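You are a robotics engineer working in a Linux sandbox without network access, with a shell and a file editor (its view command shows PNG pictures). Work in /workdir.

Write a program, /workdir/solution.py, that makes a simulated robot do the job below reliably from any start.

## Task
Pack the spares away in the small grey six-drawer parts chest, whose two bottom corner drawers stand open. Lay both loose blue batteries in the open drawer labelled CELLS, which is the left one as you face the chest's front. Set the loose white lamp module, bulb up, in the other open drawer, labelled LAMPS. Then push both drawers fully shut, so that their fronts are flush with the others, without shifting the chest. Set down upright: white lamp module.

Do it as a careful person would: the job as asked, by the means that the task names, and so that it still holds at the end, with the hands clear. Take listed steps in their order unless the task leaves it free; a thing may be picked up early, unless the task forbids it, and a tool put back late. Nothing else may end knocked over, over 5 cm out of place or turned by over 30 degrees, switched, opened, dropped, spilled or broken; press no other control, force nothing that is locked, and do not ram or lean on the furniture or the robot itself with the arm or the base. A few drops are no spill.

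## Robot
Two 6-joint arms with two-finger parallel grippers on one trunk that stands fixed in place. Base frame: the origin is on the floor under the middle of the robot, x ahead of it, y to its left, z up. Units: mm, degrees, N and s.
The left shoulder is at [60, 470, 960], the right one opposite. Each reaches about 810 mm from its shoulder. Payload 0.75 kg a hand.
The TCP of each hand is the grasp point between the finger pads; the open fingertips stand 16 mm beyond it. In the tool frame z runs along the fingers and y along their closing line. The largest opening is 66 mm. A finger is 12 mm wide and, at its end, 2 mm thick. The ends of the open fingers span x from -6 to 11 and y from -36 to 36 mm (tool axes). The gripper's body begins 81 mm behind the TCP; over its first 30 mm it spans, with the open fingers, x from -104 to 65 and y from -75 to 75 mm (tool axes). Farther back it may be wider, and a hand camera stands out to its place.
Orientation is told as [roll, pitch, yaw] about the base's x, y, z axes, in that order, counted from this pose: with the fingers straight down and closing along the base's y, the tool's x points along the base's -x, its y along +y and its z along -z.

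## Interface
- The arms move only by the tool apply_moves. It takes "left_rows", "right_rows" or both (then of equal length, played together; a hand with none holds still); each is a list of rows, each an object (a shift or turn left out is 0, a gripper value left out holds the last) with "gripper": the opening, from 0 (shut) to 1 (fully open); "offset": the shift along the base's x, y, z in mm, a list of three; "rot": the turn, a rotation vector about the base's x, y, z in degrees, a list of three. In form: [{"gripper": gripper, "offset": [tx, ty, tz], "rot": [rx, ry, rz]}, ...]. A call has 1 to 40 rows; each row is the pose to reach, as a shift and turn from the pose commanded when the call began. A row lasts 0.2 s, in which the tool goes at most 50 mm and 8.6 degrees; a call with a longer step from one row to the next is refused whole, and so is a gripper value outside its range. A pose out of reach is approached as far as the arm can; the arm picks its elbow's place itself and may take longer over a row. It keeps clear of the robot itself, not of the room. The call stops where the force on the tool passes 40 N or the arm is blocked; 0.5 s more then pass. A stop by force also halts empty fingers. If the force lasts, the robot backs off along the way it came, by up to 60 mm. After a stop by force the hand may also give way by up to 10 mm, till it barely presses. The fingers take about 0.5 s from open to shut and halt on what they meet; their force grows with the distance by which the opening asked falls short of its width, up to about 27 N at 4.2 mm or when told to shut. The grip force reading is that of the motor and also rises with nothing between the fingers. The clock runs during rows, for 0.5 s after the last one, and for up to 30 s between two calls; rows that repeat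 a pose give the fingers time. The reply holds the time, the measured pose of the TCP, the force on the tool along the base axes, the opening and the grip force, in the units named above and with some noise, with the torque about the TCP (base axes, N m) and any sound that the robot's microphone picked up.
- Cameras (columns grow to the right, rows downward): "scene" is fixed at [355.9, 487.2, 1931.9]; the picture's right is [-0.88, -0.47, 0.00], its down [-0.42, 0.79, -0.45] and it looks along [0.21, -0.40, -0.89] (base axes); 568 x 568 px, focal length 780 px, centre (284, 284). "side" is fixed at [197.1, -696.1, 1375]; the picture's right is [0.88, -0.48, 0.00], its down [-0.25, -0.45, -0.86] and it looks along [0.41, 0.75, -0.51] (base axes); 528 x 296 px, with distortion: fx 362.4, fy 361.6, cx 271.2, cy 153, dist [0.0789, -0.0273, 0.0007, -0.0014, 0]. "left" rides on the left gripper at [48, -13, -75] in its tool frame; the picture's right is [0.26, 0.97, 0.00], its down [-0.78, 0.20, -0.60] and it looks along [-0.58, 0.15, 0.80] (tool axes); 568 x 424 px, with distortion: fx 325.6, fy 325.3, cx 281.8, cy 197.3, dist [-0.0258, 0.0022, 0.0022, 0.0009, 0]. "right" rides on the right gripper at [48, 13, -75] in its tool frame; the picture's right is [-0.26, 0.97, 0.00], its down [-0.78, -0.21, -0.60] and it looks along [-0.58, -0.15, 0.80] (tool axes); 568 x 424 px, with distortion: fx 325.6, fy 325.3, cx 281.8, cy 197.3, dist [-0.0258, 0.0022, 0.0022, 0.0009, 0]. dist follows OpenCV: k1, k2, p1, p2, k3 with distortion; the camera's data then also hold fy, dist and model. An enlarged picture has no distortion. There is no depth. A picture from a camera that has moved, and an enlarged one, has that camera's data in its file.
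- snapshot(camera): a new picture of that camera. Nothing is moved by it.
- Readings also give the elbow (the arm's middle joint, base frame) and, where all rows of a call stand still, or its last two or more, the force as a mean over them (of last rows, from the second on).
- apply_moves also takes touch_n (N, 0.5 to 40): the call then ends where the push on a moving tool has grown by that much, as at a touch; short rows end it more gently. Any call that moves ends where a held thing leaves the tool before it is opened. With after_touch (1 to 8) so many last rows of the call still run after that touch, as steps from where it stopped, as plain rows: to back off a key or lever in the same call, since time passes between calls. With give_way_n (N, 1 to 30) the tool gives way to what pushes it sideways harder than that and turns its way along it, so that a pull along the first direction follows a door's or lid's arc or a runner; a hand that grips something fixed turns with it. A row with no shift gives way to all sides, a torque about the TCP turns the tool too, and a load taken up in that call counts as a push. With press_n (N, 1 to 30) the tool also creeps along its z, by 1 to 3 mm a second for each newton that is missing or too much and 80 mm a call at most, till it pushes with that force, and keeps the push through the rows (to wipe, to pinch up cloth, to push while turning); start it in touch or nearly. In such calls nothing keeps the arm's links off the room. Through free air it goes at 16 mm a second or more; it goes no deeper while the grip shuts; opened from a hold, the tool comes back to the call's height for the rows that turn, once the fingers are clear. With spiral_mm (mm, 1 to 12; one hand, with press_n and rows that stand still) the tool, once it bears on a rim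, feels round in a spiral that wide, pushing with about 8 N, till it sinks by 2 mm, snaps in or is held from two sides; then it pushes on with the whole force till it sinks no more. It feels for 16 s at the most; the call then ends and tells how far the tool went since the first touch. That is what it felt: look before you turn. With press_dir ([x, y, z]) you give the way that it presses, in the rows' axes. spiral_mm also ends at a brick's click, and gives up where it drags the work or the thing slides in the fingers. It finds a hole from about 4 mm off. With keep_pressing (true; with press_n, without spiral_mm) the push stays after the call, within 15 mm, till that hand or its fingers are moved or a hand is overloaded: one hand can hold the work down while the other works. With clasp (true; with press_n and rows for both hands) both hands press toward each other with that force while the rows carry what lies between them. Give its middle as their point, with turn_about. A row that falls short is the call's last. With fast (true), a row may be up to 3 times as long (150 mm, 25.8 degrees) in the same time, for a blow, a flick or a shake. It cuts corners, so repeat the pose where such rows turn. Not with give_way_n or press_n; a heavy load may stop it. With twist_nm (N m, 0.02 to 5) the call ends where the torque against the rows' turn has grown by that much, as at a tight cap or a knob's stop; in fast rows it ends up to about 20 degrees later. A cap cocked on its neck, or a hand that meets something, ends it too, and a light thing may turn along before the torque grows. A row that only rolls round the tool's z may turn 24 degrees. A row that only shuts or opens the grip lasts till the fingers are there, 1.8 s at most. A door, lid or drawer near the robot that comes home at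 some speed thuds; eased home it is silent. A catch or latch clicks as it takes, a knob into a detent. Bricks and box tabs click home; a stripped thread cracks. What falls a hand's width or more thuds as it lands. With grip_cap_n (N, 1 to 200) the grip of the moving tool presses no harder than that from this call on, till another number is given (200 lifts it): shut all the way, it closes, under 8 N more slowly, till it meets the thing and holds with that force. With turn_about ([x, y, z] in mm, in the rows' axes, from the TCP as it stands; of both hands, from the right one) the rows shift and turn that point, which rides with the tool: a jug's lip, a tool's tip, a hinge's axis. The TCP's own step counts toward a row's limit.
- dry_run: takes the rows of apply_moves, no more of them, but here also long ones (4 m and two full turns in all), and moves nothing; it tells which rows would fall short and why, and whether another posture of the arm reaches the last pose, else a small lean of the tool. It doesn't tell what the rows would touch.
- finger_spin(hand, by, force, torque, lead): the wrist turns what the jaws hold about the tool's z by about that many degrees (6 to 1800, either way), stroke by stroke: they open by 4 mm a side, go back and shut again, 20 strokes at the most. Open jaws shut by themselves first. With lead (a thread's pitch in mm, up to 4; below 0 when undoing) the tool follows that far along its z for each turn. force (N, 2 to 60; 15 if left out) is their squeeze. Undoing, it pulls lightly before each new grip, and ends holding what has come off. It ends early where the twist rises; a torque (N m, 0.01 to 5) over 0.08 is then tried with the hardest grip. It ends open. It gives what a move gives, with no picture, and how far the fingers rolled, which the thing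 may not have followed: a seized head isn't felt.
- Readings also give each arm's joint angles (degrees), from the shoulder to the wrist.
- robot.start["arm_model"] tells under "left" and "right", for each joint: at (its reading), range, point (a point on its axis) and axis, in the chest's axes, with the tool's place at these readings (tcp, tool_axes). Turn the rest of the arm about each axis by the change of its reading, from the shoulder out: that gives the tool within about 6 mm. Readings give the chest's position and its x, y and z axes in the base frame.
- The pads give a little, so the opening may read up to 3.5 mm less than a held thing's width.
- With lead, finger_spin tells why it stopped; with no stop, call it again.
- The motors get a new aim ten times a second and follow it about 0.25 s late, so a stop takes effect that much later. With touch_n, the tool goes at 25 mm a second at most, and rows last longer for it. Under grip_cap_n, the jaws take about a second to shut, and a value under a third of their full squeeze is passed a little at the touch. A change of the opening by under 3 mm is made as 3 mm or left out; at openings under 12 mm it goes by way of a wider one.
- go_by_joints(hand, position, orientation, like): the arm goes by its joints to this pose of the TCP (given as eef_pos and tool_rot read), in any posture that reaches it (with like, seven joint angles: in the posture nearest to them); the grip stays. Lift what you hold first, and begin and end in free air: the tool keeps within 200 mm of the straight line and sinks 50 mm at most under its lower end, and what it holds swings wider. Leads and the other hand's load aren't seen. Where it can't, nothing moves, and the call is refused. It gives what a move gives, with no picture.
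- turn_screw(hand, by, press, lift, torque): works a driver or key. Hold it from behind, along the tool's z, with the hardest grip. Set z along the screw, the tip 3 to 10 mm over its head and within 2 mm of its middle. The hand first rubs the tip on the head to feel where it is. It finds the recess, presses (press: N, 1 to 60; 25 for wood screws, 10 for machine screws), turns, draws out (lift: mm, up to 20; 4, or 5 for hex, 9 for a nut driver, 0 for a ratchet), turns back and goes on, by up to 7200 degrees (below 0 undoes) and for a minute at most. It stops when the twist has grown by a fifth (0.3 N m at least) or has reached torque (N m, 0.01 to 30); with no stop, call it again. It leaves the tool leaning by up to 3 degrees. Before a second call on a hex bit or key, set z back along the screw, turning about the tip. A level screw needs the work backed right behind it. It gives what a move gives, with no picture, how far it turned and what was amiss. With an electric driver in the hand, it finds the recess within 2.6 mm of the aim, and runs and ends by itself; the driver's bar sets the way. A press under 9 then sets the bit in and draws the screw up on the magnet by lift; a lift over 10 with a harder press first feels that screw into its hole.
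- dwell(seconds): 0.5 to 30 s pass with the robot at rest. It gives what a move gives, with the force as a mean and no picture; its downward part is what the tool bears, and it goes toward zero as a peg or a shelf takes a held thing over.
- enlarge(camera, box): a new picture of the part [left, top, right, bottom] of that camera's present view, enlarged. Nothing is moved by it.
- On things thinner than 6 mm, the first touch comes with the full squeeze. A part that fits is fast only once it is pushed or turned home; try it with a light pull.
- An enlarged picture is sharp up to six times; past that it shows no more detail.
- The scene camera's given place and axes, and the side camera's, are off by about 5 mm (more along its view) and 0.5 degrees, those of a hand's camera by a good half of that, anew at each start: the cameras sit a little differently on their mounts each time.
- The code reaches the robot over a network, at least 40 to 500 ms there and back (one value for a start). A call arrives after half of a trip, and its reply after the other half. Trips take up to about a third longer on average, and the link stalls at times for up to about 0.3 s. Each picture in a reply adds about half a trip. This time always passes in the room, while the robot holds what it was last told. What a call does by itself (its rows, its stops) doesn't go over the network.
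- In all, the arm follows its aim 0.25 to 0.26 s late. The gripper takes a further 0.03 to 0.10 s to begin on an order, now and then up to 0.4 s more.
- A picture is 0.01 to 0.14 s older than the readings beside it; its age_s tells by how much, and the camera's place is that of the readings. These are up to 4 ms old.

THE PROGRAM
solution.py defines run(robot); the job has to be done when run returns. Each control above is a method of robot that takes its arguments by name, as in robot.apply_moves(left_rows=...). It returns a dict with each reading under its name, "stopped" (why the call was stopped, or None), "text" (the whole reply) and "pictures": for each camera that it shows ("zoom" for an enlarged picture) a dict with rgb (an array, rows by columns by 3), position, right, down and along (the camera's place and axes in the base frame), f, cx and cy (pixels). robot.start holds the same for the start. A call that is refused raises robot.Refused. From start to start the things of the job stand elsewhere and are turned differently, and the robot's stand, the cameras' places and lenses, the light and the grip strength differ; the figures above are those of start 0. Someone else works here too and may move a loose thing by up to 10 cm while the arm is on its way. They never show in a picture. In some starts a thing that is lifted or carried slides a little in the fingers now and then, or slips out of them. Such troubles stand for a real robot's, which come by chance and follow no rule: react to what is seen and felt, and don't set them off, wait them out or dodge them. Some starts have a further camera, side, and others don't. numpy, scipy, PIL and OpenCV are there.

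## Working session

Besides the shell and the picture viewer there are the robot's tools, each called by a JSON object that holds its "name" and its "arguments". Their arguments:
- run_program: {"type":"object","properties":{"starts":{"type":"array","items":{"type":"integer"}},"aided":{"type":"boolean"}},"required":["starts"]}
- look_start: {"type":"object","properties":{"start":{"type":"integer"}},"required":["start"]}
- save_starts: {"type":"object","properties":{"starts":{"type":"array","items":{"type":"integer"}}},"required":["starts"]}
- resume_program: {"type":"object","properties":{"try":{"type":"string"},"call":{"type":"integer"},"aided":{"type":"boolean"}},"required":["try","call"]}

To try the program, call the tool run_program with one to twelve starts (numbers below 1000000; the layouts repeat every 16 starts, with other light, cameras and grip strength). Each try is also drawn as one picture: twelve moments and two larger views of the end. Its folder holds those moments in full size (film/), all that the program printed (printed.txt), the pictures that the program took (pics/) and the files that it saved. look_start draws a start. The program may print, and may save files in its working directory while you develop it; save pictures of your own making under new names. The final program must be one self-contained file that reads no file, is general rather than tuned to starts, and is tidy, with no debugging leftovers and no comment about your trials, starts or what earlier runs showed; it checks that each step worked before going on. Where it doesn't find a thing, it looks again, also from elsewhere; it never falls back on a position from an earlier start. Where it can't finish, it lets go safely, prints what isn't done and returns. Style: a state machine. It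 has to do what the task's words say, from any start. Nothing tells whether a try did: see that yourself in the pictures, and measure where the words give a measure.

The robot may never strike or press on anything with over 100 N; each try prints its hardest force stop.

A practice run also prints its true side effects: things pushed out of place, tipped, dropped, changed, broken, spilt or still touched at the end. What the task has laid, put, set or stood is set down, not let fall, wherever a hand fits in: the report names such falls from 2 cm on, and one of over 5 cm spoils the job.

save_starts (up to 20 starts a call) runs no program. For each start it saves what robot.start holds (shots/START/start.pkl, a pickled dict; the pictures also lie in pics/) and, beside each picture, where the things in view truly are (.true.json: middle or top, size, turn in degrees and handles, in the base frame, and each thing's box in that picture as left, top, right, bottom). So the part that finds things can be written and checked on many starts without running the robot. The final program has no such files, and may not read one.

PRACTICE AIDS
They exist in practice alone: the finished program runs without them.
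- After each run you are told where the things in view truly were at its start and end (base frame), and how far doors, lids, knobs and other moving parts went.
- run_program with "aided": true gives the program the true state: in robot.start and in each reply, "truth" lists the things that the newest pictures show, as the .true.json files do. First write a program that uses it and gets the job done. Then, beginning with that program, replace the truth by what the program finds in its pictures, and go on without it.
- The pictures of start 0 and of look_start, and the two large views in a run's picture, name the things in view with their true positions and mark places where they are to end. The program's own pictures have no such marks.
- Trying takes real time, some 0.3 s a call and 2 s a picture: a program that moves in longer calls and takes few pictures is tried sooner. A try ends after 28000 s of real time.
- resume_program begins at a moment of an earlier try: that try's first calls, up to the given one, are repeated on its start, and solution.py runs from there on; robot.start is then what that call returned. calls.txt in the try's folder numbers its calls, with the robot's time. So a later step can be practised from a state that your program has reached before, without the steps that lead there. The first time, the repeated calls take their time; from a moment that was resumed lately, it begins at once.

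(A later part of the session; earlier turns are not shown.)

View /workdir/dev/m_right.png

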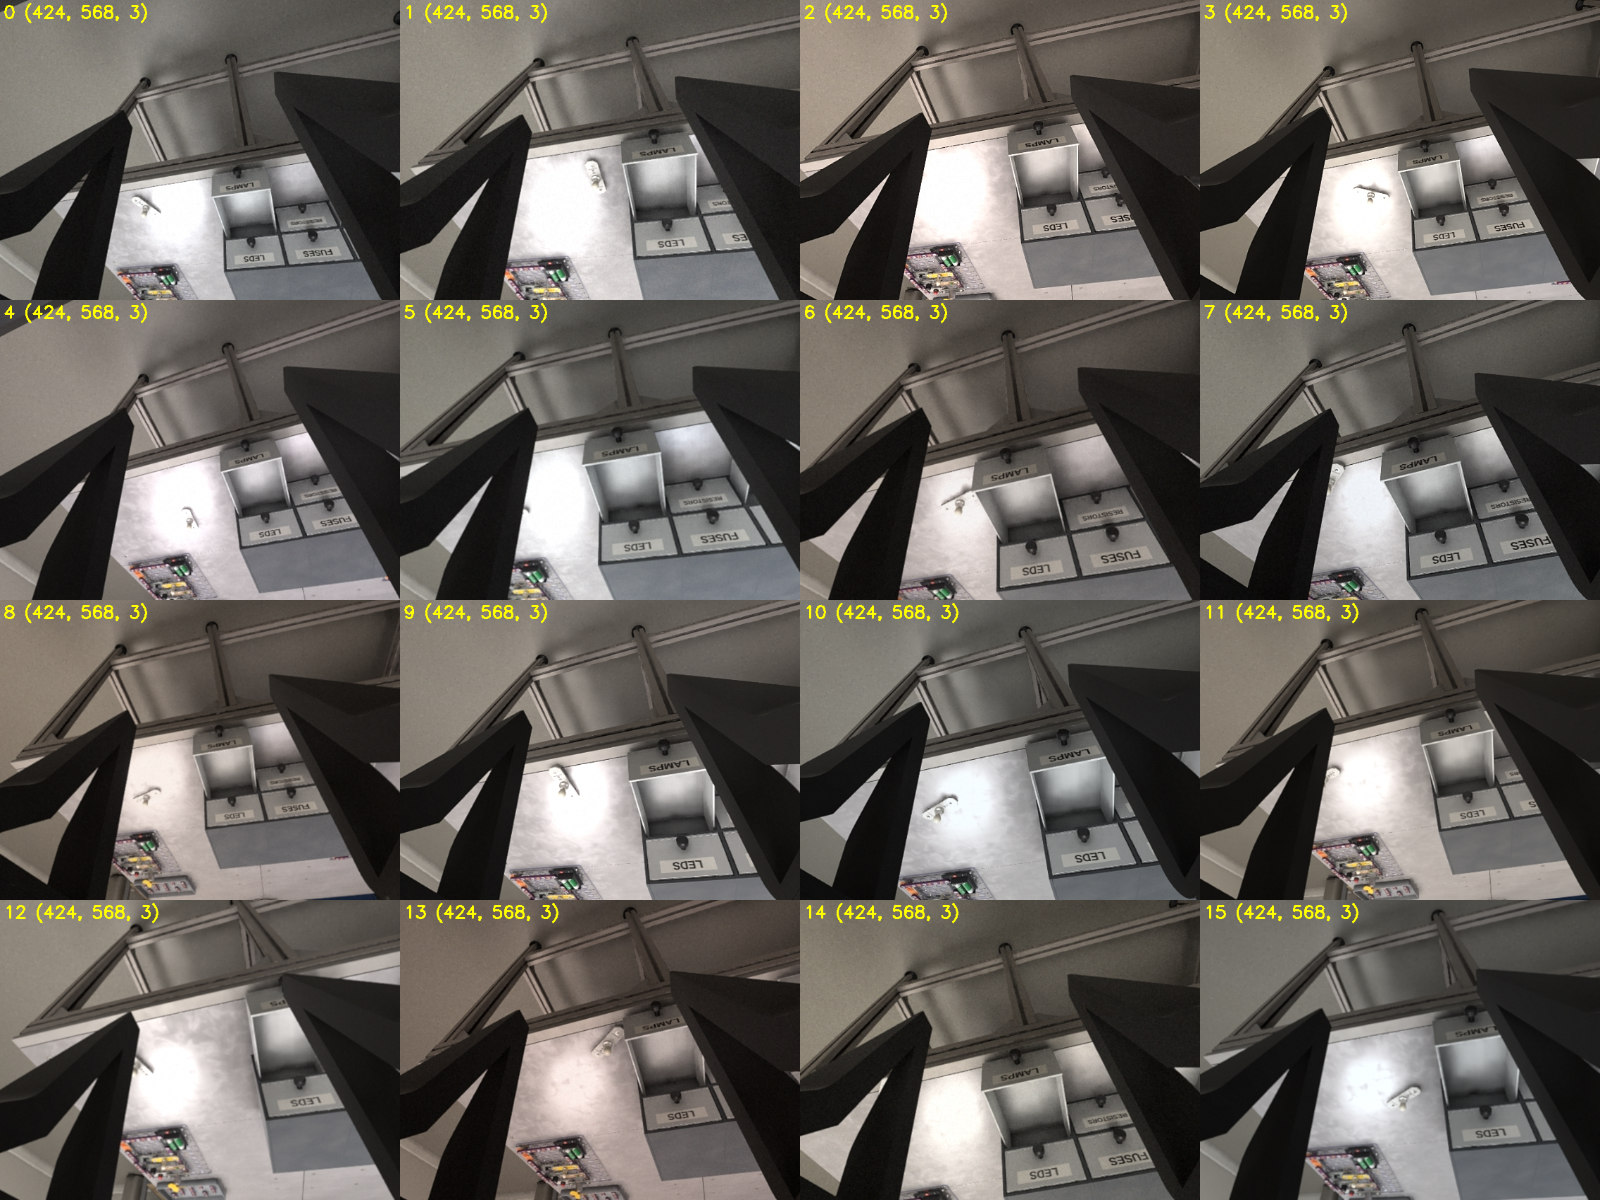

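View /workdir/dev/m_side.png

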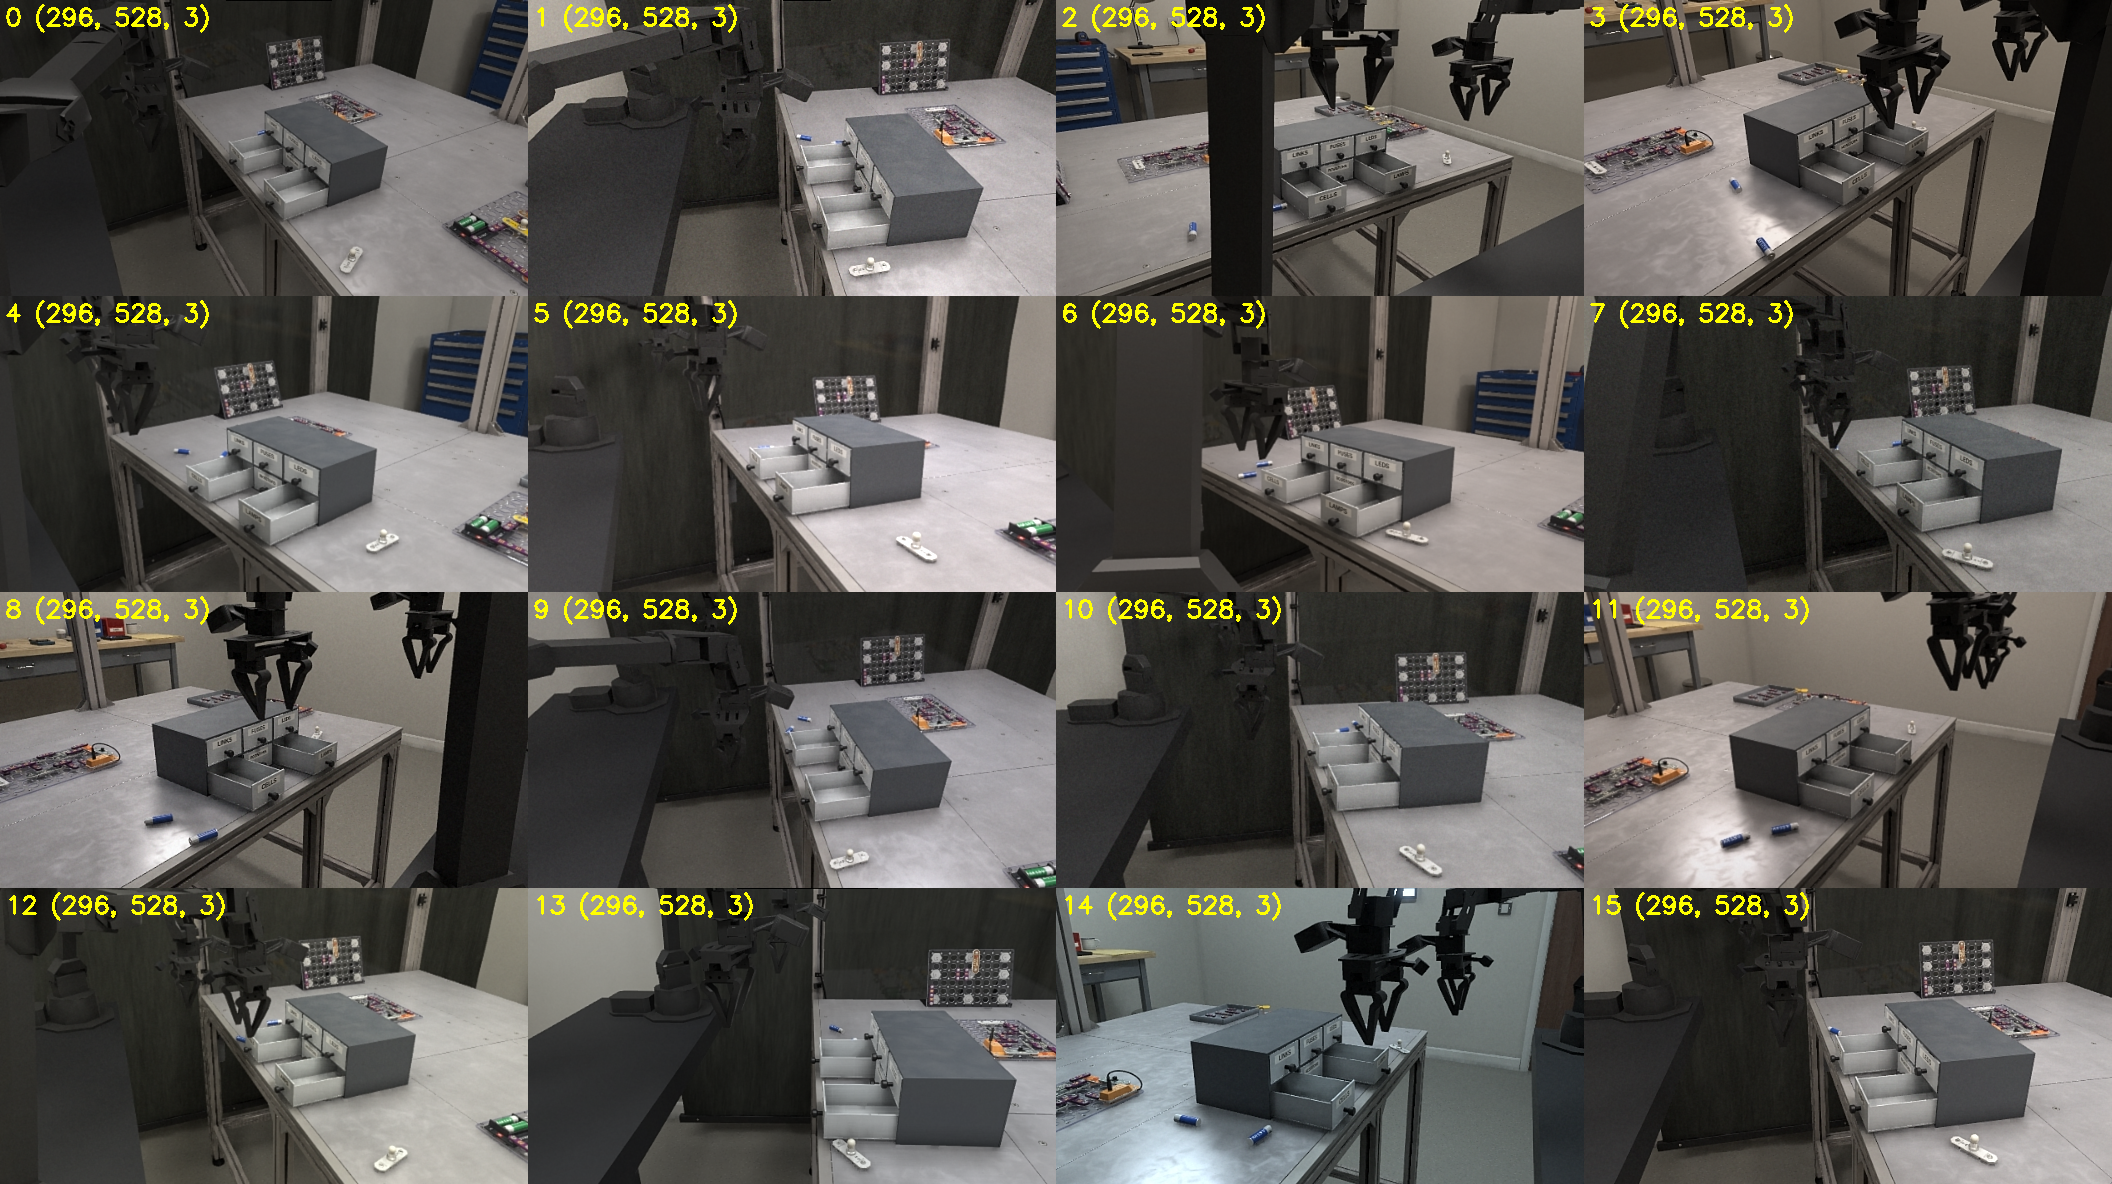

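View /workdir/dev/m_left.png

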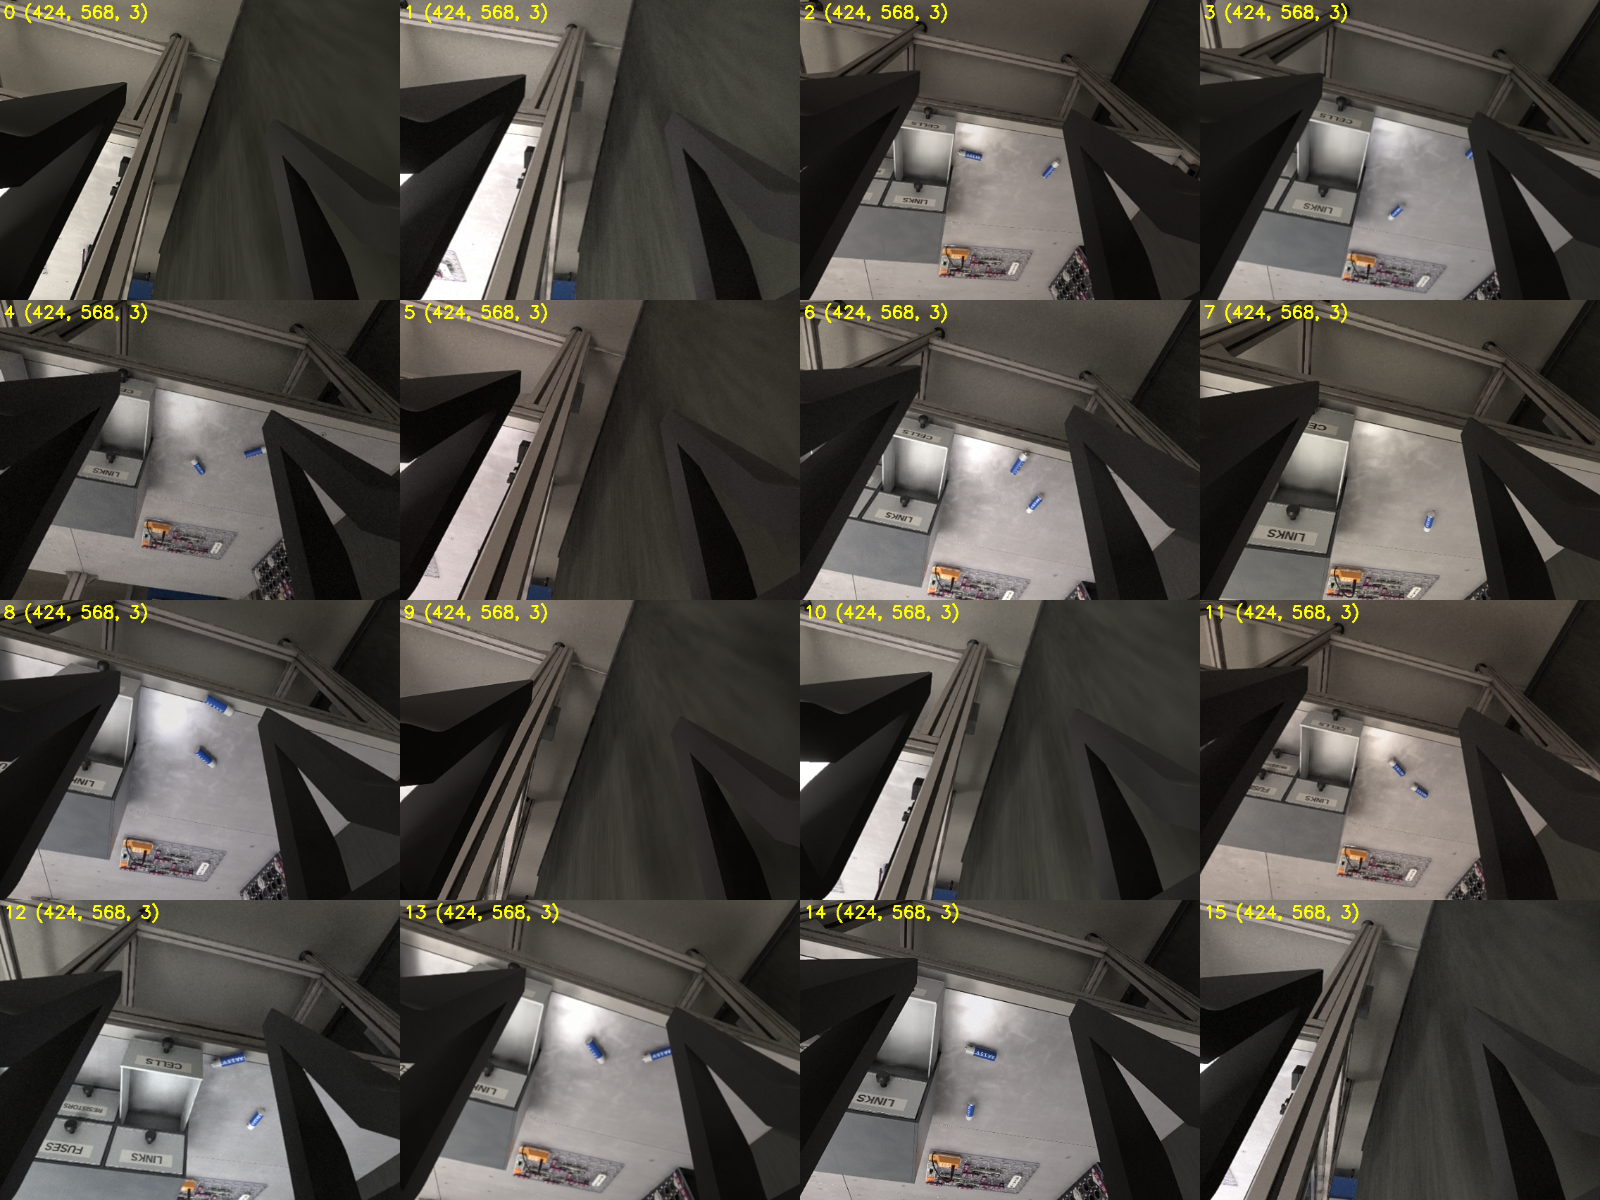

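```bash
cd /workdir; cat > dev/base.py <<'E'
import numpy as np, cv2, pickle, time
from scipy.spatial.transform import Rotation as Rot
R0=np.diag([-1.,1,-1])
def rpy2R(r): return Rot.from_euler('xyz',r,degrees=True).as_matrix()@R0
def R2rpy(R): return Rot.from_matrix(R@R0).as_euler('xyz',degrees=True)
def proj(p,X):
    X=np.atleast_2d(np.array(X,float))-p['position']
    x=X@p['right']/(X@p['along']); y=X@p['down']/(X@p['along'])
    if 'dist' in p:
        k1,k2,p1,p2,k3=p['dist']; r=x*x+y*y; g=1+k1*r+k2*r*r+k3*r**3
        x,y=x*g+2*p1*x*y+p2*(r+2*x*x), y*g+p1*(r+2*y*y)+2*p2*x*y
    return np.c_[p['cx']+p['f']*x,p['cy']+p.get('fy',p['f'])*y]
class B:
    def __init__(s,robot): s.r=robot; s.last=robot.start; s.log=[]
    def call(s,name,tag='',**k):
        t=time.time(); o=getattr(s.r,name)(**k)
        if 'left_eef_pos' in o: s.last=o
        s.log.append((name,tag,k,o)); return o
    def pose(s,h): return np.array(s.last[h+'_eef_pos'],float),rpy2R(s.last[h+'_tool_rot'])
    def go(s,h,p,rpy=None,grip=None,step=35,tag='',hold=0,**k):
        p0,Ra=s.pose(h); d=np.array(p,float)-p0
        rv=np.zeros(3) if rpy is None else Rot.from_matrix(rpy2R(rpy)@Ra.T).as_rotvec(degrees=True)
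        n=int(max(1,np.ceil(np.linalg.norm(d)/step),np.ceil(np.linalg.norm(rv)/7)))
        rows=[dict(offset=list(d*i/n),rot=list(rv*i/n)) for i in list(range(1,n+1))+[n]*hold]
        if grip is not None: rows[0]['gripper']=grip
        o=s.call('apply_moves',tag=tag,**{h+'_rows':rows},**k)
        print(h,tag,'goal',np.round(p,1),rpy,'got',o[h+'_eef_pos'],o[h+'_tool_rot'],'F',o[h+'_ft_force'],'w',o[h+'_gripper_width'],o['stopped'],list(o.get('pictures',{})))
        return o
    def save(s): pickle.dump(s.log,open('log.pkl','wb'))
E
cat dev/base.py > solution.py; cat >> solution.py <<'E'
def run(robot):
    b=B(robot); st=robot.start
    print(st['truth'] if 'truth' in st else None)
    sc=st['pictures']['scene']
    def zoom(X,h):
        u,v=proj(sc,X)[0]
        o=b.call('enlarge',camera='scene',box=[int(u-h),int(v-h),int(u+h),int(v+h)])
        print(o['text'],{k:(v if k!='rgb' else v.shape) for k,v in o['pictures']['zoom'].items()}, list(o))
    zoom([629,-328,810],48); zoom([670,340,807],48); zoom([680,0,860],150)
    o=b.go('left',[330,300,1030],[0,0,0]); print(o['text'])
    o=b.go('left',[560,300,980],[0,0,0])
    o=b.call('snapshot',camera='left'); print(o['text'],list(o))
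    o=b.go('right',[600,-328,900],[0,0,0])
    o=b.go('right',[629,-328,850],[0,0,0])
    o=b.call('enlarge',camera='right',box=[180,20,380,220]); print(o['text'])
    o=b.go('right',[500,-328,950],[0,0,0])
    o=b.go('right',[480,-108,920],[0,-25,0])
    o=b.call('snapshot',camera='right')
    o=b.go('right',[450,-108,920],[0,-25,0],grip=0,hold=3)
    o=b.call('dry_run',right_rows=[dict(offset=[300,0,0])]); print(o)
    b.save()
E
```

```text
(no output)
```

{"name": "run_program", "arguments": {"starts": [10], "aided": true}}

```text
start 10: the program ran to its end; ended at 19 s after 14 calls; force stops 0; side effects: none; picture: runs/002_start10/film.png
truly, at the start (base frame, mm): battery middle [644.0, 313.0, 807.0], turned -155.0 degrees; inside of the cells drawer top [600.0, 108.0, 808.0], turned -90.0 degrees; battery middle [705.0, 368.0, 807.0], turned 104.0 degrees; lamp module middle [629.0, -328.0, 816.0], turned 113.0 degrees; inside of the lamps drawer top [600.0, -108.0, 808.0], turned -90.0 degrees; cells drawer middle [615.0, 108.0, 821.0], slid to 120.0 (shut 0.0, open 125.0); lamps drawer middle [615.0, -108.0, 821.0], slid to 120.0 (shut 0.0, open 125.0); leds drawer middle [735.0, -108.0, 883.0], slid to 0.0 (shut 0.0, open 125.0); fuses drawer middle [735.0, 0.0, 883.0], slid to 0.0 (shut 0.0, open 125.0); parts chest middle [740.0, 0.0, 864.0], turned -90.0 degrees; resistors drawer middle [735.0, 0.0, 821.0], slid to 0.0 (shut 0.0, open 125.0); links drawer middle [735.0, 108.0, 883.0], slid to 0.0 (shut 0.0, open 125.0)
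truly, at the end (base frame, mm): battery middle [644.0, 313.0, 807.0], turned -155.0 degrees; inside of the cells drawer top [600.0, 108.0, 808.0], turned -90.0 degrees; battery middle [705.0, 368.0, 807.0], turned 104.0 degrees; lamp module middle [629.0, -328.0, 816.0], turned 113.0 degrees; inside of the lamps drawer top [600.0, -108.0, 808.0], turned -90.0 degrees; cells drawer middle [615.0, 108.0, 821.0], slid to 120.0 (shut 0.0, open 125.0); lamps drawer middle [615.0, -108.0, 821.0], slid to 120.0 (shut 0.0, open 125.0); links drawer middle [735.0, 108.0, 883.0], slid to 0.0 (shut 0.0, open 125.0); leds drawer middle [735.0, -108.0, 883.0], slid to 0.0 (shut 0.0, open 125.0); fuses drawer middle [735.0, 0.0, 883.0], slid to 0.0 (shut 0.0, open 125.0); resistors drawer middle [735.0, 0.0, 821.0], slid to 0.0 (shut 0.0, open 125.0); parts chest middle [740.0, 0.0, 864.0], turned -90.0 degrees; lead middle [960.0, 197.0, 843.0]; jack plug middle [975.0, 229.0, 835.0], turned 0.0 degrees
truly, parts that move: cells drawer slides from 0 (shut) to 125 (open) mm: 120 at the start, 120 to 120 on the way, 120 at the end; lamps drawer slides from 0 (shut) to 125 (open) mm: 120 at the start, 120 to 120 on the way, 120 at the end; leds drawer slides from 0 (shut) to 125 (open) mm: 0 at the start, 0 to 0 on the way, 0 at the end; fuses drawer slides from 0 (shut) to 125 (open) mm: 0 at the start, 0 to 0 on the way, 0 at the end; resistors drawer slides from 0 (shut) to 125 (open) mm: 0 at the start, 0 to 0 on the way, 0 at the end; links drawer slides from 0 (shut) to 125 (open) mm: 0 at the start, 0 to 0 on the way, 0 at the end
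text': 'right hand would fall short: row 1 (row 1: the arm is stretched; short by 142.0 mm and 0.0 degrees; no clear posture reaches the last pose from here)', 'right hand would fall short': 'row 1 (row 1: the arm is stretched; short by 142.0 mm and 0.0 degrees; no clear posture reaches the last pose from here)', 'truth': [{'name': 'battery', 'centre': [644.0, 313.0, 807.0], 'size': [50.0, 14.0, 14.0], 'yaw': -155.0, 'tilt': 0, 'foot_top_z': [800.0, 814.0]}, {'name': 'inside of the cells drawer', 'top': [600.0, 108.0, 808.0], 'size': [93.0, 116.0], 'yaw': -90.0}, {'name': 'battery', 'centre': [705.0, 368.0, 807.0], 'size': [50.0, 14.0, 14.0], 'yaw': 104.0, 'tilt': 0, 'foot_top_z': [800.0, 814.0]}, {'name': 'lamp module', 'centre': [629.0, -328.0, 816.0], 'size': [78.0, 22.0, 33.0], 'yaw': 113.0, 'tilt': 0, 'foot_top_z': [800.0, 833.0]}, {'name': 'inside of the lamps drawer', 'top': [600.0, -108.0, 808.0], 'size': [93.0, 116.0], 'yaw': -90.0}, {'name': 'cells drawer', 'centre': [615.0, 108.0, 821.0], 'handles': [[519.0, 108.0, 822.0]], 'moves': 'slides', 'axis': [-1.0, 0.0, 0.0], 'now': 120.0, 'shut_open': [0.0, 125.0]}, {'name': 'lamps drawer', 'centre': [615.0, -108.0, 821.0], 'handles': [[519.0, -108.0, 822.0]], 'moves': 'slides', 'axis': [-1.0, 0.0, 0.0], 'now': 120.0, 'shut_open': [0.0, 125.0]}, {'name': 'links drawer', 'centre': [735.0, 108.0, 883.0], 'handles': [[639.0, 108.0, 884.0]], 'moves': 'slides', 'axis': [-1.0, 0.0, 0.0], 'now': 0.0, 'shut_open': [0.0, 125.0]}, {'name': 'leds drawer', 'centre': [735.0, -108.0, 883.0], 'handles': [[639.0, -108.0, 884.0]], 'moves': 'slides', 'axis': [-1.0, 0.0, 0.0], 'now': 0.0, 'shut_open': [0.0, 125.0]}, {'name': 'fuses drawer', 'centre': [735.0, 0.0, 883.0], 'handles': [[639.0, 0.0, 884.0]], 'moves': 'slides', 'axis': [-1.0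, 0.0, 0.0], 'now': 0.0, 'shut_open': [0.0, 125.0]}, {'name': 'resistors drawer', 'centre': [735.0, 0.0, 821.0], 'handles': [[639.0, 0.0, 822.0]], 'moves': 'slides', 'axis': [-1.0, 0.0, 0.0], 'now': 0.0, 'shut_open': [0.0, 125.0]}, {'name': 'parts chest', 'centre': [740.0, 0.0, 864.0], 'size': [328.0, 170.0, 128.0], 'yaw': -90.0, 'tilt': 0, 'foot_top_z': [800.0, 928.0]}, {'name': 'lead', 'centre': [960.0, 197.0, 843.0], 'corners': [[975.0, 229.0, 854.0], [951.0, 178.0, 825.0], [962.0, 181.0, 809.0], [975.0, 229.0, 854.0]], 'top_z': 863.0}, {'name': 'jack plug', 'centre': [975.0, 229.0, 835.0], 'size': [8.0, 8.0, 38.0], 'yaw': 0.0, 'tilt': 0, 'foot_top_z': [816.0, 854.0]}], 'pictures': {}}
```

```bash
cd /workdir; R=runs/002_start10; ls $R $R/pics $R/film; cat $R/calls.txt | cut -c1-200; sed 1d $R/printed.txt | cut -c1-420 | head -90
```

```text
runs/002_start10:
calls.txt
film
film.png
log.pkl
pics
printed.txt
solution.py

runs/002_start10/film:
00_0s.png
01_0s.png
02_7s.png
03_7s.png
04_7s.png
05_7s.png
06_14s.png
07_14s.png
08_14s.png
09_14s.png
10_19s.png
11_19s.png

runs/002_start10/pics:
000_left.json
000_left.png
000_right.json
000_right.png
000_scene.json
000_scene.png
000_side.json
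000_side.png
001_zoom.json
001_zoom.png
002_zoom.json
002_zoom.png
003_zoom.json
003_zoom.png
007_left.json
007_left.png
010_zoom.json
010_zoom.png
014_right.json
014_right.png
1 0.2 s enlarge
2 0.7 s enlarge
3 1.2 s enlarge
4 4.8 s apply_moves
5 7.0 s apply_moves
6 7.4 s snapshot
7 10.2 s apply_moves
8 11.4 s apply_moves
9 11.7 s enlarge
10 13.7 s apply_moves
11 15.9 s apply_moves
12 16.3 s snapshot
13 18.1 s apply_moves
14 18.4 s dry_run
5.92 times; it has an f, cx and cy of its own {'position': array([ 436. ,  -96.3, 1953.2]), 'right': array([ 0.8077, -0.5896,  0.    ]), 'down': array([-0.5747, -0.7873, -0.2233]), 'along': array([ 0.1317,  0.1804, -0.9747]), 'f': 3824.9, 'cx': -733.7, 'cy': -852.0, 'age_s': 0.108, 'rgb': (568, 568, 3)} ['stopped', 'text', '5.92 times; it has an f, cx and cy of its own', 'truth', 'pictures']
5.92 times; it has an f, cx and cy of its own {'position': array([ 436. ,  -96.3, 1953.2]), 'right': array([ 0.8077, -0.5896,  0.    ]), 'down': array([-0.5747, -0.7873, -0.2233]), 'along': array([ 0.1317,  0.1804, -0.9747]), 'f': 3824.9, 'cx': 497.0, 'cy': 982.2, 'age_s': 0.087, 'rgb': (568, 568, 3)} ['stopped', 'text', '5.92 times; it has an f, cx and cy of its own', 'truth', 'pictures']
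1.89 times; it has an f, cx and cy of its own {'position': array([ 436. ,  -96.3, 1953.2]), 'right': array([ 0.8077, -0.5896,  0.    ]), 'down': array([-0.5747, -0.7873, -0.2233]), 'along': array([ 0.1317,  0.1804, -0.9747]), 'f': 1224.0, 'cx': 130.6, 'cy': 253.7, 'age_s': 0.113, 'rgb': (568, 568, 3)} ['stopped', 'text', '1.89 times; it has an f, cx and cy of its own', 'truth', 'pictures']
left  goal [ 330  300 1030] [0, 0, 0] got [324.7, 302.9, 1032.0] [1.0, -0.1, 0.0] F [-11.3, 6.9, -7.8] w 66.0 None []
time_s: 4.8
left_eef_pos: [324.7, 302.9, 1032.0]
left_tool_rot: [1.0, -0.1, 0.0]
left_ft_force: [-11.3, 6.9, -7.8]
left_moment: [-0.24, -0.25, -0.03]
left_gripper_width: 66.0
left_gripper_force: 0.0
left_joint angles: [32.8, -8.1, 0.0, 104.5, -0.8, 84.1, 32.8]
left_elbow: [74.0, 461.1, 1264.7]
right_eef_pos: [388.3, -154.1, 982.8]
right_tool_rot: [-0.3, 0.5, 0.1]
right_ft_force: [4.7, 5.0, 3.0]
right_moment: [-0.27, 0.16, 0.0]
right_gripper_width: 66.0
right_gripper_force: 0.1
right_joint angles: [43.9, 20.3, 0.0, 77.0, 0.1, 83.3, 43.8]
right_elbow: [175.1, -359.0, 1220.9]
left joints allow a turn about the tool's z of: [200.0, -140.0]
chest position: [0.2, 0.0, 959.9]
chest axes: [[1.0, 0.0, 0.0], [0.0, 1.0, 0.0], [0.0, 0.0, 1.0]]
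left  goal [560 300 980] [0, 0, 0] got [562.3, 297.9, 976.6] [0.4, 0.3, 0.1] F [-26.4, 8.6, -8.8] w 66.0 None []
taken ['stopped', 'text', 'taken', 'truth', 'pictures']
right  goal [ 600 -328  900] [0, 0, 0] got [597.6, -327.3, 902.8] [0.3, 0.0, 0.2] F [-22.7, -6.1, -3.1] w 66.0 None []
right  goal [ 629 -328  850] [0, 0, 0] got [628.3, -326.8, 848.8] [0.3, 0.2, 0.0] F [-27.4, -6.1, -1.6] w 66.0 None []
2.08 times; it has an f, cx and cy of its own
right  goal [ 500 -328  950] [0, 0, 0] got [503.5, -330.8, 938.0] [-0.4, 1.3, -0.2] F [16.3, 5.1, 1.0] w 66.0 None []
right  goal [ 480 -108  920] [0, -25, 0] got [477.2, -110.1, 931.1] [-0.3, -26.2, 0.4] F [-11.1, -12.8, -1.1] w 66.0 None []
right  goal [ 450 -108  920] [0, -25, 0] got [450.5, -107.4, 904.2] [-1.8, -24.4, 0.7] F [14.0, 16.1, -2.6] w 0.0 None []
{'stopped': None, 'text': 'right hand would fall short: row 1 (row 1: the arm is stretched; short by 142.0 mm and 0.0 degrees; no clear posture reaches the last pose from here)', 'right hand would fall short': 'row 1 (row 1: the arm is stretched; short by 142.0 mm and 0.0 degrees; no clear posture reaches the last pose from here)', 'truth': [{'name': 'battery', 'centre': [644.0, 313.0, 807.0], 'size': [50.0, 14.0, 14
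```

```bash
cd /workdir; cat > dev/tile.py <<'E'
import sys, cv2, numpy as np
def tile(ims,cols,w=None):
    if w: ims=[cv2.resize(i,(w,int(i.shape[0]*w/i.shape[1])),interpolation=cv2.INTER_AREA if w<i.shape[1] else cv2.INTER_CUBIC) for i in ims]
    H=max(i.shape[0] for i in ims); W=max(i.shape[1] for i in ims)
    rows=(len(ims)+cols-1)//cols; o=np.zeros((rows*H,cols*W,3),np.uint8)
    for k,i in enumerate(ims):
        if i.ndim==2: i=np.dstack([i]*3)
        o[k//cols*H:k//cols*H+i.shape[0],k%cols*W:k%cols*W+i.shape[1]]=i
    return o
if __name__=='__main__':
    ims=[]
    for f in sys.argv[3:]:
        i=cv2.imread(f); cv2.putText(i,f.split('/')[-1][:-4],(4,16),0,0.5,(0,255,255),1); ims.append(i)
    cv2.imwrite('/workdir/dev/v.png',tile(ims,int(sys.argv[1]),int(sys.argv[2])))
E
R=runs/002_start10/pics; python3 dev/tile.py 3 0 $R/001_zoom.png $R/002_zoom.png $R/003_zoom.png $R/007_left.png $R/010_zoom.png $R/014_right.png
```

```text
(no output)
```

View /workdir/dev/v.png

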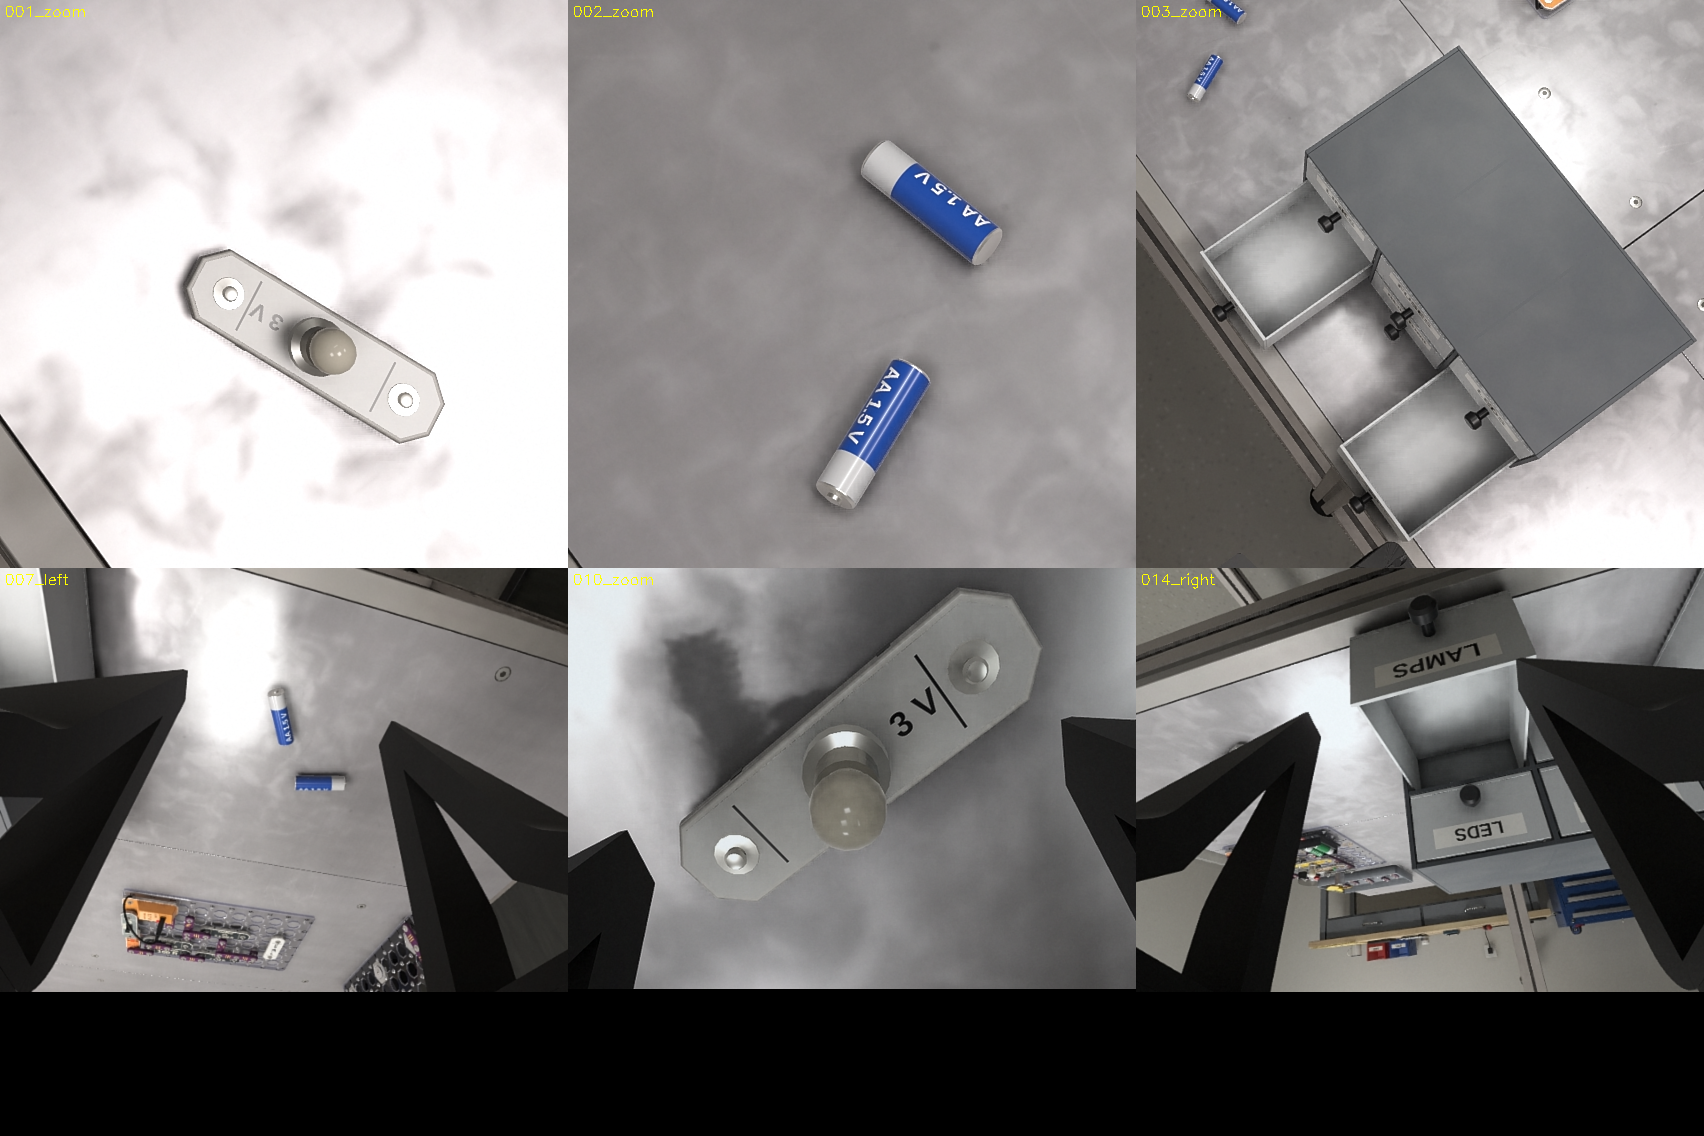

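```bash
cd /workdir; cat dev/base.py > solution.py; cat >> solution.py <<'E'
def run(robot):
    b=B(robot); st=robot.start
    def zoom(cam,X,h):
        u,v=proj(st['pictures'][cam],X)[0]
        o=b.call('enlarge',camera=cam,box=[int(u-h),int(v-h),int(u+h),int(v+h)])
    zoom('side',[560,108,850],60); zoom('side',[600,0,860],120); zoom('side',[561,-366,810],25)
    zoom('scene',[560,108,850],60); zoom('scene',[600,0,860],150)
    # gripper seen from the side camera
    zoom('side',np.array(st['left_eef_pos'])+[0,0,0],100)
    def snap(h,tag=''): b.call('snapshot',camera=h,tag=tag)
    b.go('right',[330,-330,1050],[0,0,0])
    for p,r in [([400,108,1000],[0,0,0]),([400,108,900],[0,-20,0]),([360,108,840],[0,-35,0]),([500,250,950],[0,0,-40]),([540,108,920],[0,-25,0]),([540,108,880],[0,-25,0]),([450,108,950],[0,0,0]),([560,260,950],[0,0,-90]),([560,260,950],[0,0,0]),([560,300,950],[0,0,60])]:
        b.go('left',p,r,tag='pose'); snap('left')
    b.go('left',[450,300,950],[0,0,0])
    for g in [0.6,0.3,0]:
        b.call('apply_moves',left_rows=[dict(gripper=g)]*3); snap('left','grip')
    b.go('left',[560,250,900],[0,0,0],grip=0.5)
    # small steps
    for ax in (2,0,1):
        for sg in (-1,1,-1):
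            for k in range(8):
                d=[0,0,0]; d[ax]=4*sg
                o=b.call('apply_moves',tag='step',left_rows=[dict(offset=d)])
                print(d,o['left_eef_pos'],o['left_tool_rot'],o['left_joint angles'],o['left_ft_force'],o['time_s'])
    b.save()
E
```

```text
(no output)
```

{"name": "run_program", "arguments": {"starts": [11]}}

```text
start 11: the program crashed; ended at 1 s after 6 calls; force stops 0; side effects: none; picture: runs/003_start11/film.png
truly, at the start (base frame, mm): battery middle [630.0, 313.0, 807.0], turned -118.0 degrees; inside of the cells drawer top [550.0, 108.0, 808.0], turned -90.0 degrees; battery middle [575.0, 246.0, 807.0], turned -132.0 degrees; lamp module middle [561.0, -366.0, 816.0], turned 112.0 degrees; inside of the lamps drawer top [550.0, -108.0, 808.0], turned -90.0 degrees; cells drawer middle [565.0, 108.0, 821.0], slid to 120.0 (shut 0.0, open 125.0); lamps drawer middle [565.0, -108.0, 821.0], slid to 120.0 (shut 0.0, open 125.0); leds drawer middle [685.0, -108.0, 883.0], slid to 0.0 (shut 0.0, open 125.0); fuses drawer middle [685.0, 0.0, 883.0], slid to 0.0 (shut 0.0, open 125.0); parts chest middle [690.0, 0.0, 864.0], turned -90.0 degrees; resistors drawer middle [685.0, 0.0, 821.0], slid to 0.0 (shut 0.0, open 125.0)
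truly, at the end (base frame, mm): battery middle [630.0, 313.0, 807.0], turned -118.0 degrees; inside of the cells drawer top [550.0, 108.0, 808.0], turned -90.0 degrees; battery middle [575.0, 246.0, 807.0], turned -132.0 degrees; lamp module middle [561.0, -366.0, 816.0], turned 112.0 degrees; inside of the lamps drawer top [550.0, -108.0, 808.0], turned -90.0 degrees; cells drawer middle [565.0, 108.0, 821.0], slid to 120.0 (shut 0.0, open 125.0); lamps drawer middle [565.0, -108.0, 821.0], slid to 120.0 (shut 0.0, open 125.0); leds drawer middle [685.0, -108.0, 883.0], slid to 0.0 (shut 0.0, open 125.0); fuses drawer middle [685.0, 0.0, 883.0], slid to 0.0 (shut 0.0, open 125.0); parts chest middle [690.0, 0.0, 864.0], turned -90.0 degrees; resistors drawer middle [685.0, 0.0, 821.0], slid to 0.0 (shut 0.0, open 125.0)
truly, parts that move: cells drawer slides from 0 (shut) to 125 (open) mm: 120 at the start, 120 to 120 on the way, 120 at the end; lamps drawer slides from 0 (shut) to 125 (open) mm: 120 at the start, 120 to 120 on the way, 120 at the end; leds drawer slides from 0 (shut) to 125 (open) mm: 0 at the start, 0 to 0 on the way, 0 at the end; fuses drawer slides from 0 (shut) to 125 (open) mm: 0 at the start, 0 to 0 on the way, 0 at the end; resistors drawer slides from 0 (shut) to 125 (open) mm: 0 at the start, 0 to 0 on the way, 0 at the end
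Traceback (most recent call last):
  File "solution.py", line 38, in run
    zoom('side',np.array(st['left_eef_pos'])+[0,0,0],100)
    ~~~~^^^^^^^^^^^^^^^^^^^^^^^^^^^^^^^^^^^^^^^^^^^^^^^^^
  File "solution.py", line 34, in zoom
    o=b.call('enlarge',camera=cam,box=[int(u-h),int(v-h),int(u+h),int(v+h)])
  File "solution.py", line 16, in call
    t=time.time(); o=getattr(s.r,name)(**k)
                     ~~~~~~~~~~~~~~~~~^^^^^
Refused: -14 is not a number from 0 to 296
```

```bash
cd /workdir; python3 - <<'E'
s=open('solution.py').read()
s=s.replace("box=[int(u-h),int(v-h),int(u+h),int(v+h)])","box=[max(0,int(u-h)),max(0,int(v-h)),min(st['pictures'][cam]['rgb'].shape[1],int(u+h)),min(st['pictures'][cam]['rgb'].shape[0],int(v+h))])")
s=s.replace("    b.save()\n","    b.save(); print('.'*3000)\n")
open('solution.py','w').write(s)
E
```

```text
(no output)
```

{"name": "run_program", "arguments": {"starts": [11], "aided": true}}

```text
start 11: the program ran to its end; ended at 88 s after 107 calls; force stops 0; side effects: none; picture: runs/004_start11/film.png
truly, at the start (base frame, mm): battery middle [630.0, 313.0, 807.0], turned -118.0 degrees; inside of the cells drawer top [550.0, 108.0, 808.0], turned -90.0 degrees; battery middle [575.0, 246.0, 807.0], turned -132.0 degrees; lamp module middle [561.0, -366.0, 816.0], turned 112.0 degrees; inside of the lamps drawer top [550.0, -108.0, 808.0], turned -90.0 degrees; cells drawer middle [565.0, 108.0, 821.0], slid to 120.0 (shut 0.0, open 125.0); lamps drawer middle [565.0, -108.0, 821.0], slid to 120.0 (shut 0.0, open 125.0); leds drawer middle [685.0, -108.0, 883.0], slid to 0.0 (shut 0.0, open 125.0); fuses drawer middle [685.0, 0.0, 883.0], slid to 0.0 (shut 0.0, open 125.0); parts chest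 middle [690.0, 0.0, 864.0], turned -90.0 degrees; resistors drawer middle [685.0, 0.0, 821.0], slid to 0.0 (shut 0.0, open 125.0)
truly, at the end (base frame, mm): battery middle [630.0, 313.0, 807.0], turned -118.0 degrees; inside of the cells drawer top [550.0, 108.0, 808.0], turned -90.0 degrees; battery middle [575.0, 246.0, 807.0], turned -132.0 degrees; lamp module middle [561.0, -366.0, 816.0], turned 112.0 degrees; inside of the lamps drawer top [550.0, -108.0, 808.0], turned -90.0 degrees; cells drawer middle [565.0, 108.0, 821.0], slid to 120.0 (shut 0.0, open 125.0); lamps drawer middle [565.0, -108.0, 821.0], slid to 120.0 (shut 0.0, open 125.0); links drawer middle [685.0, 108.0, 883.0], slid to 0.0 (shut 0.0, open 125.0); fuses drawer middle [685.0, 0.0, 883.0], slid to 0.0 (shut 0.0, open 125.0); resistors drawer middle [685.0, 0.0, 821.0], slid to 0.0 (shut 0.0, open 125.0); parts chest middle [690.0, 0.0, 864.0], turned -90.0 degrees; leds drawer middle [685.0, -108.0, 883.0], slid to 0.0 (shut 0.0, open 125.0); lead middle [910.0, 197.0, 843.0]; jack plug middle [925.0, 229.0, 835.0], turned 0.0 degrees; power pack middle [936.0, 207.0, 816.0], turned 0.0 degrees; short link middle [963.0, 236.0, 810.0], turned 0.0 degrees
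truly, parts that move: cells drawer slides from 0 (shut) to 125 (open) mm: 120 at the start, 120 to 120 on the way, 120 at the end; lamps drawer slides from 0 (shut) to 125 (open) mm: 120 at the start, 120 to 120 on the way, 120 at the end; leds drawer slides from 0 (shut) to 125 (open) mm: 0 at the start, 0 to 0 on the way, 0 at the end; fuses drawer slides from 0 (shut) to 125 (open) mm: 0 at the start, 0 to 0 on the way, 0 at the end; resistors drawer slides from 0 (shut) to 125 (open) mm: 0 at the start, 0 to 0 on the way, 0 at the end; links drawer slides from 0 (shut) to 125 (open) mm: 0 at the start, 0 to 0 on the way, 0 at the end; main switch slides from 0 (shut) to 6 (open) mm: 0 at the start, 0 to 0 on the way, 0 at the end
......................................................................................................................................................................................................................................................................................................................................................................................................................................................................................................................................................................................................................................................................................................................................................................................................................................................................................................................................................................................................................................................................................................................................................................................................................................................................................................................................................................................................................................................................................................................................................................................................................................................................................................................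.............................................................................................................................................................................................................................................................................................................................................................................................................................................................................................................................................................................................................................................................................................................................................................................................................................................................................
```

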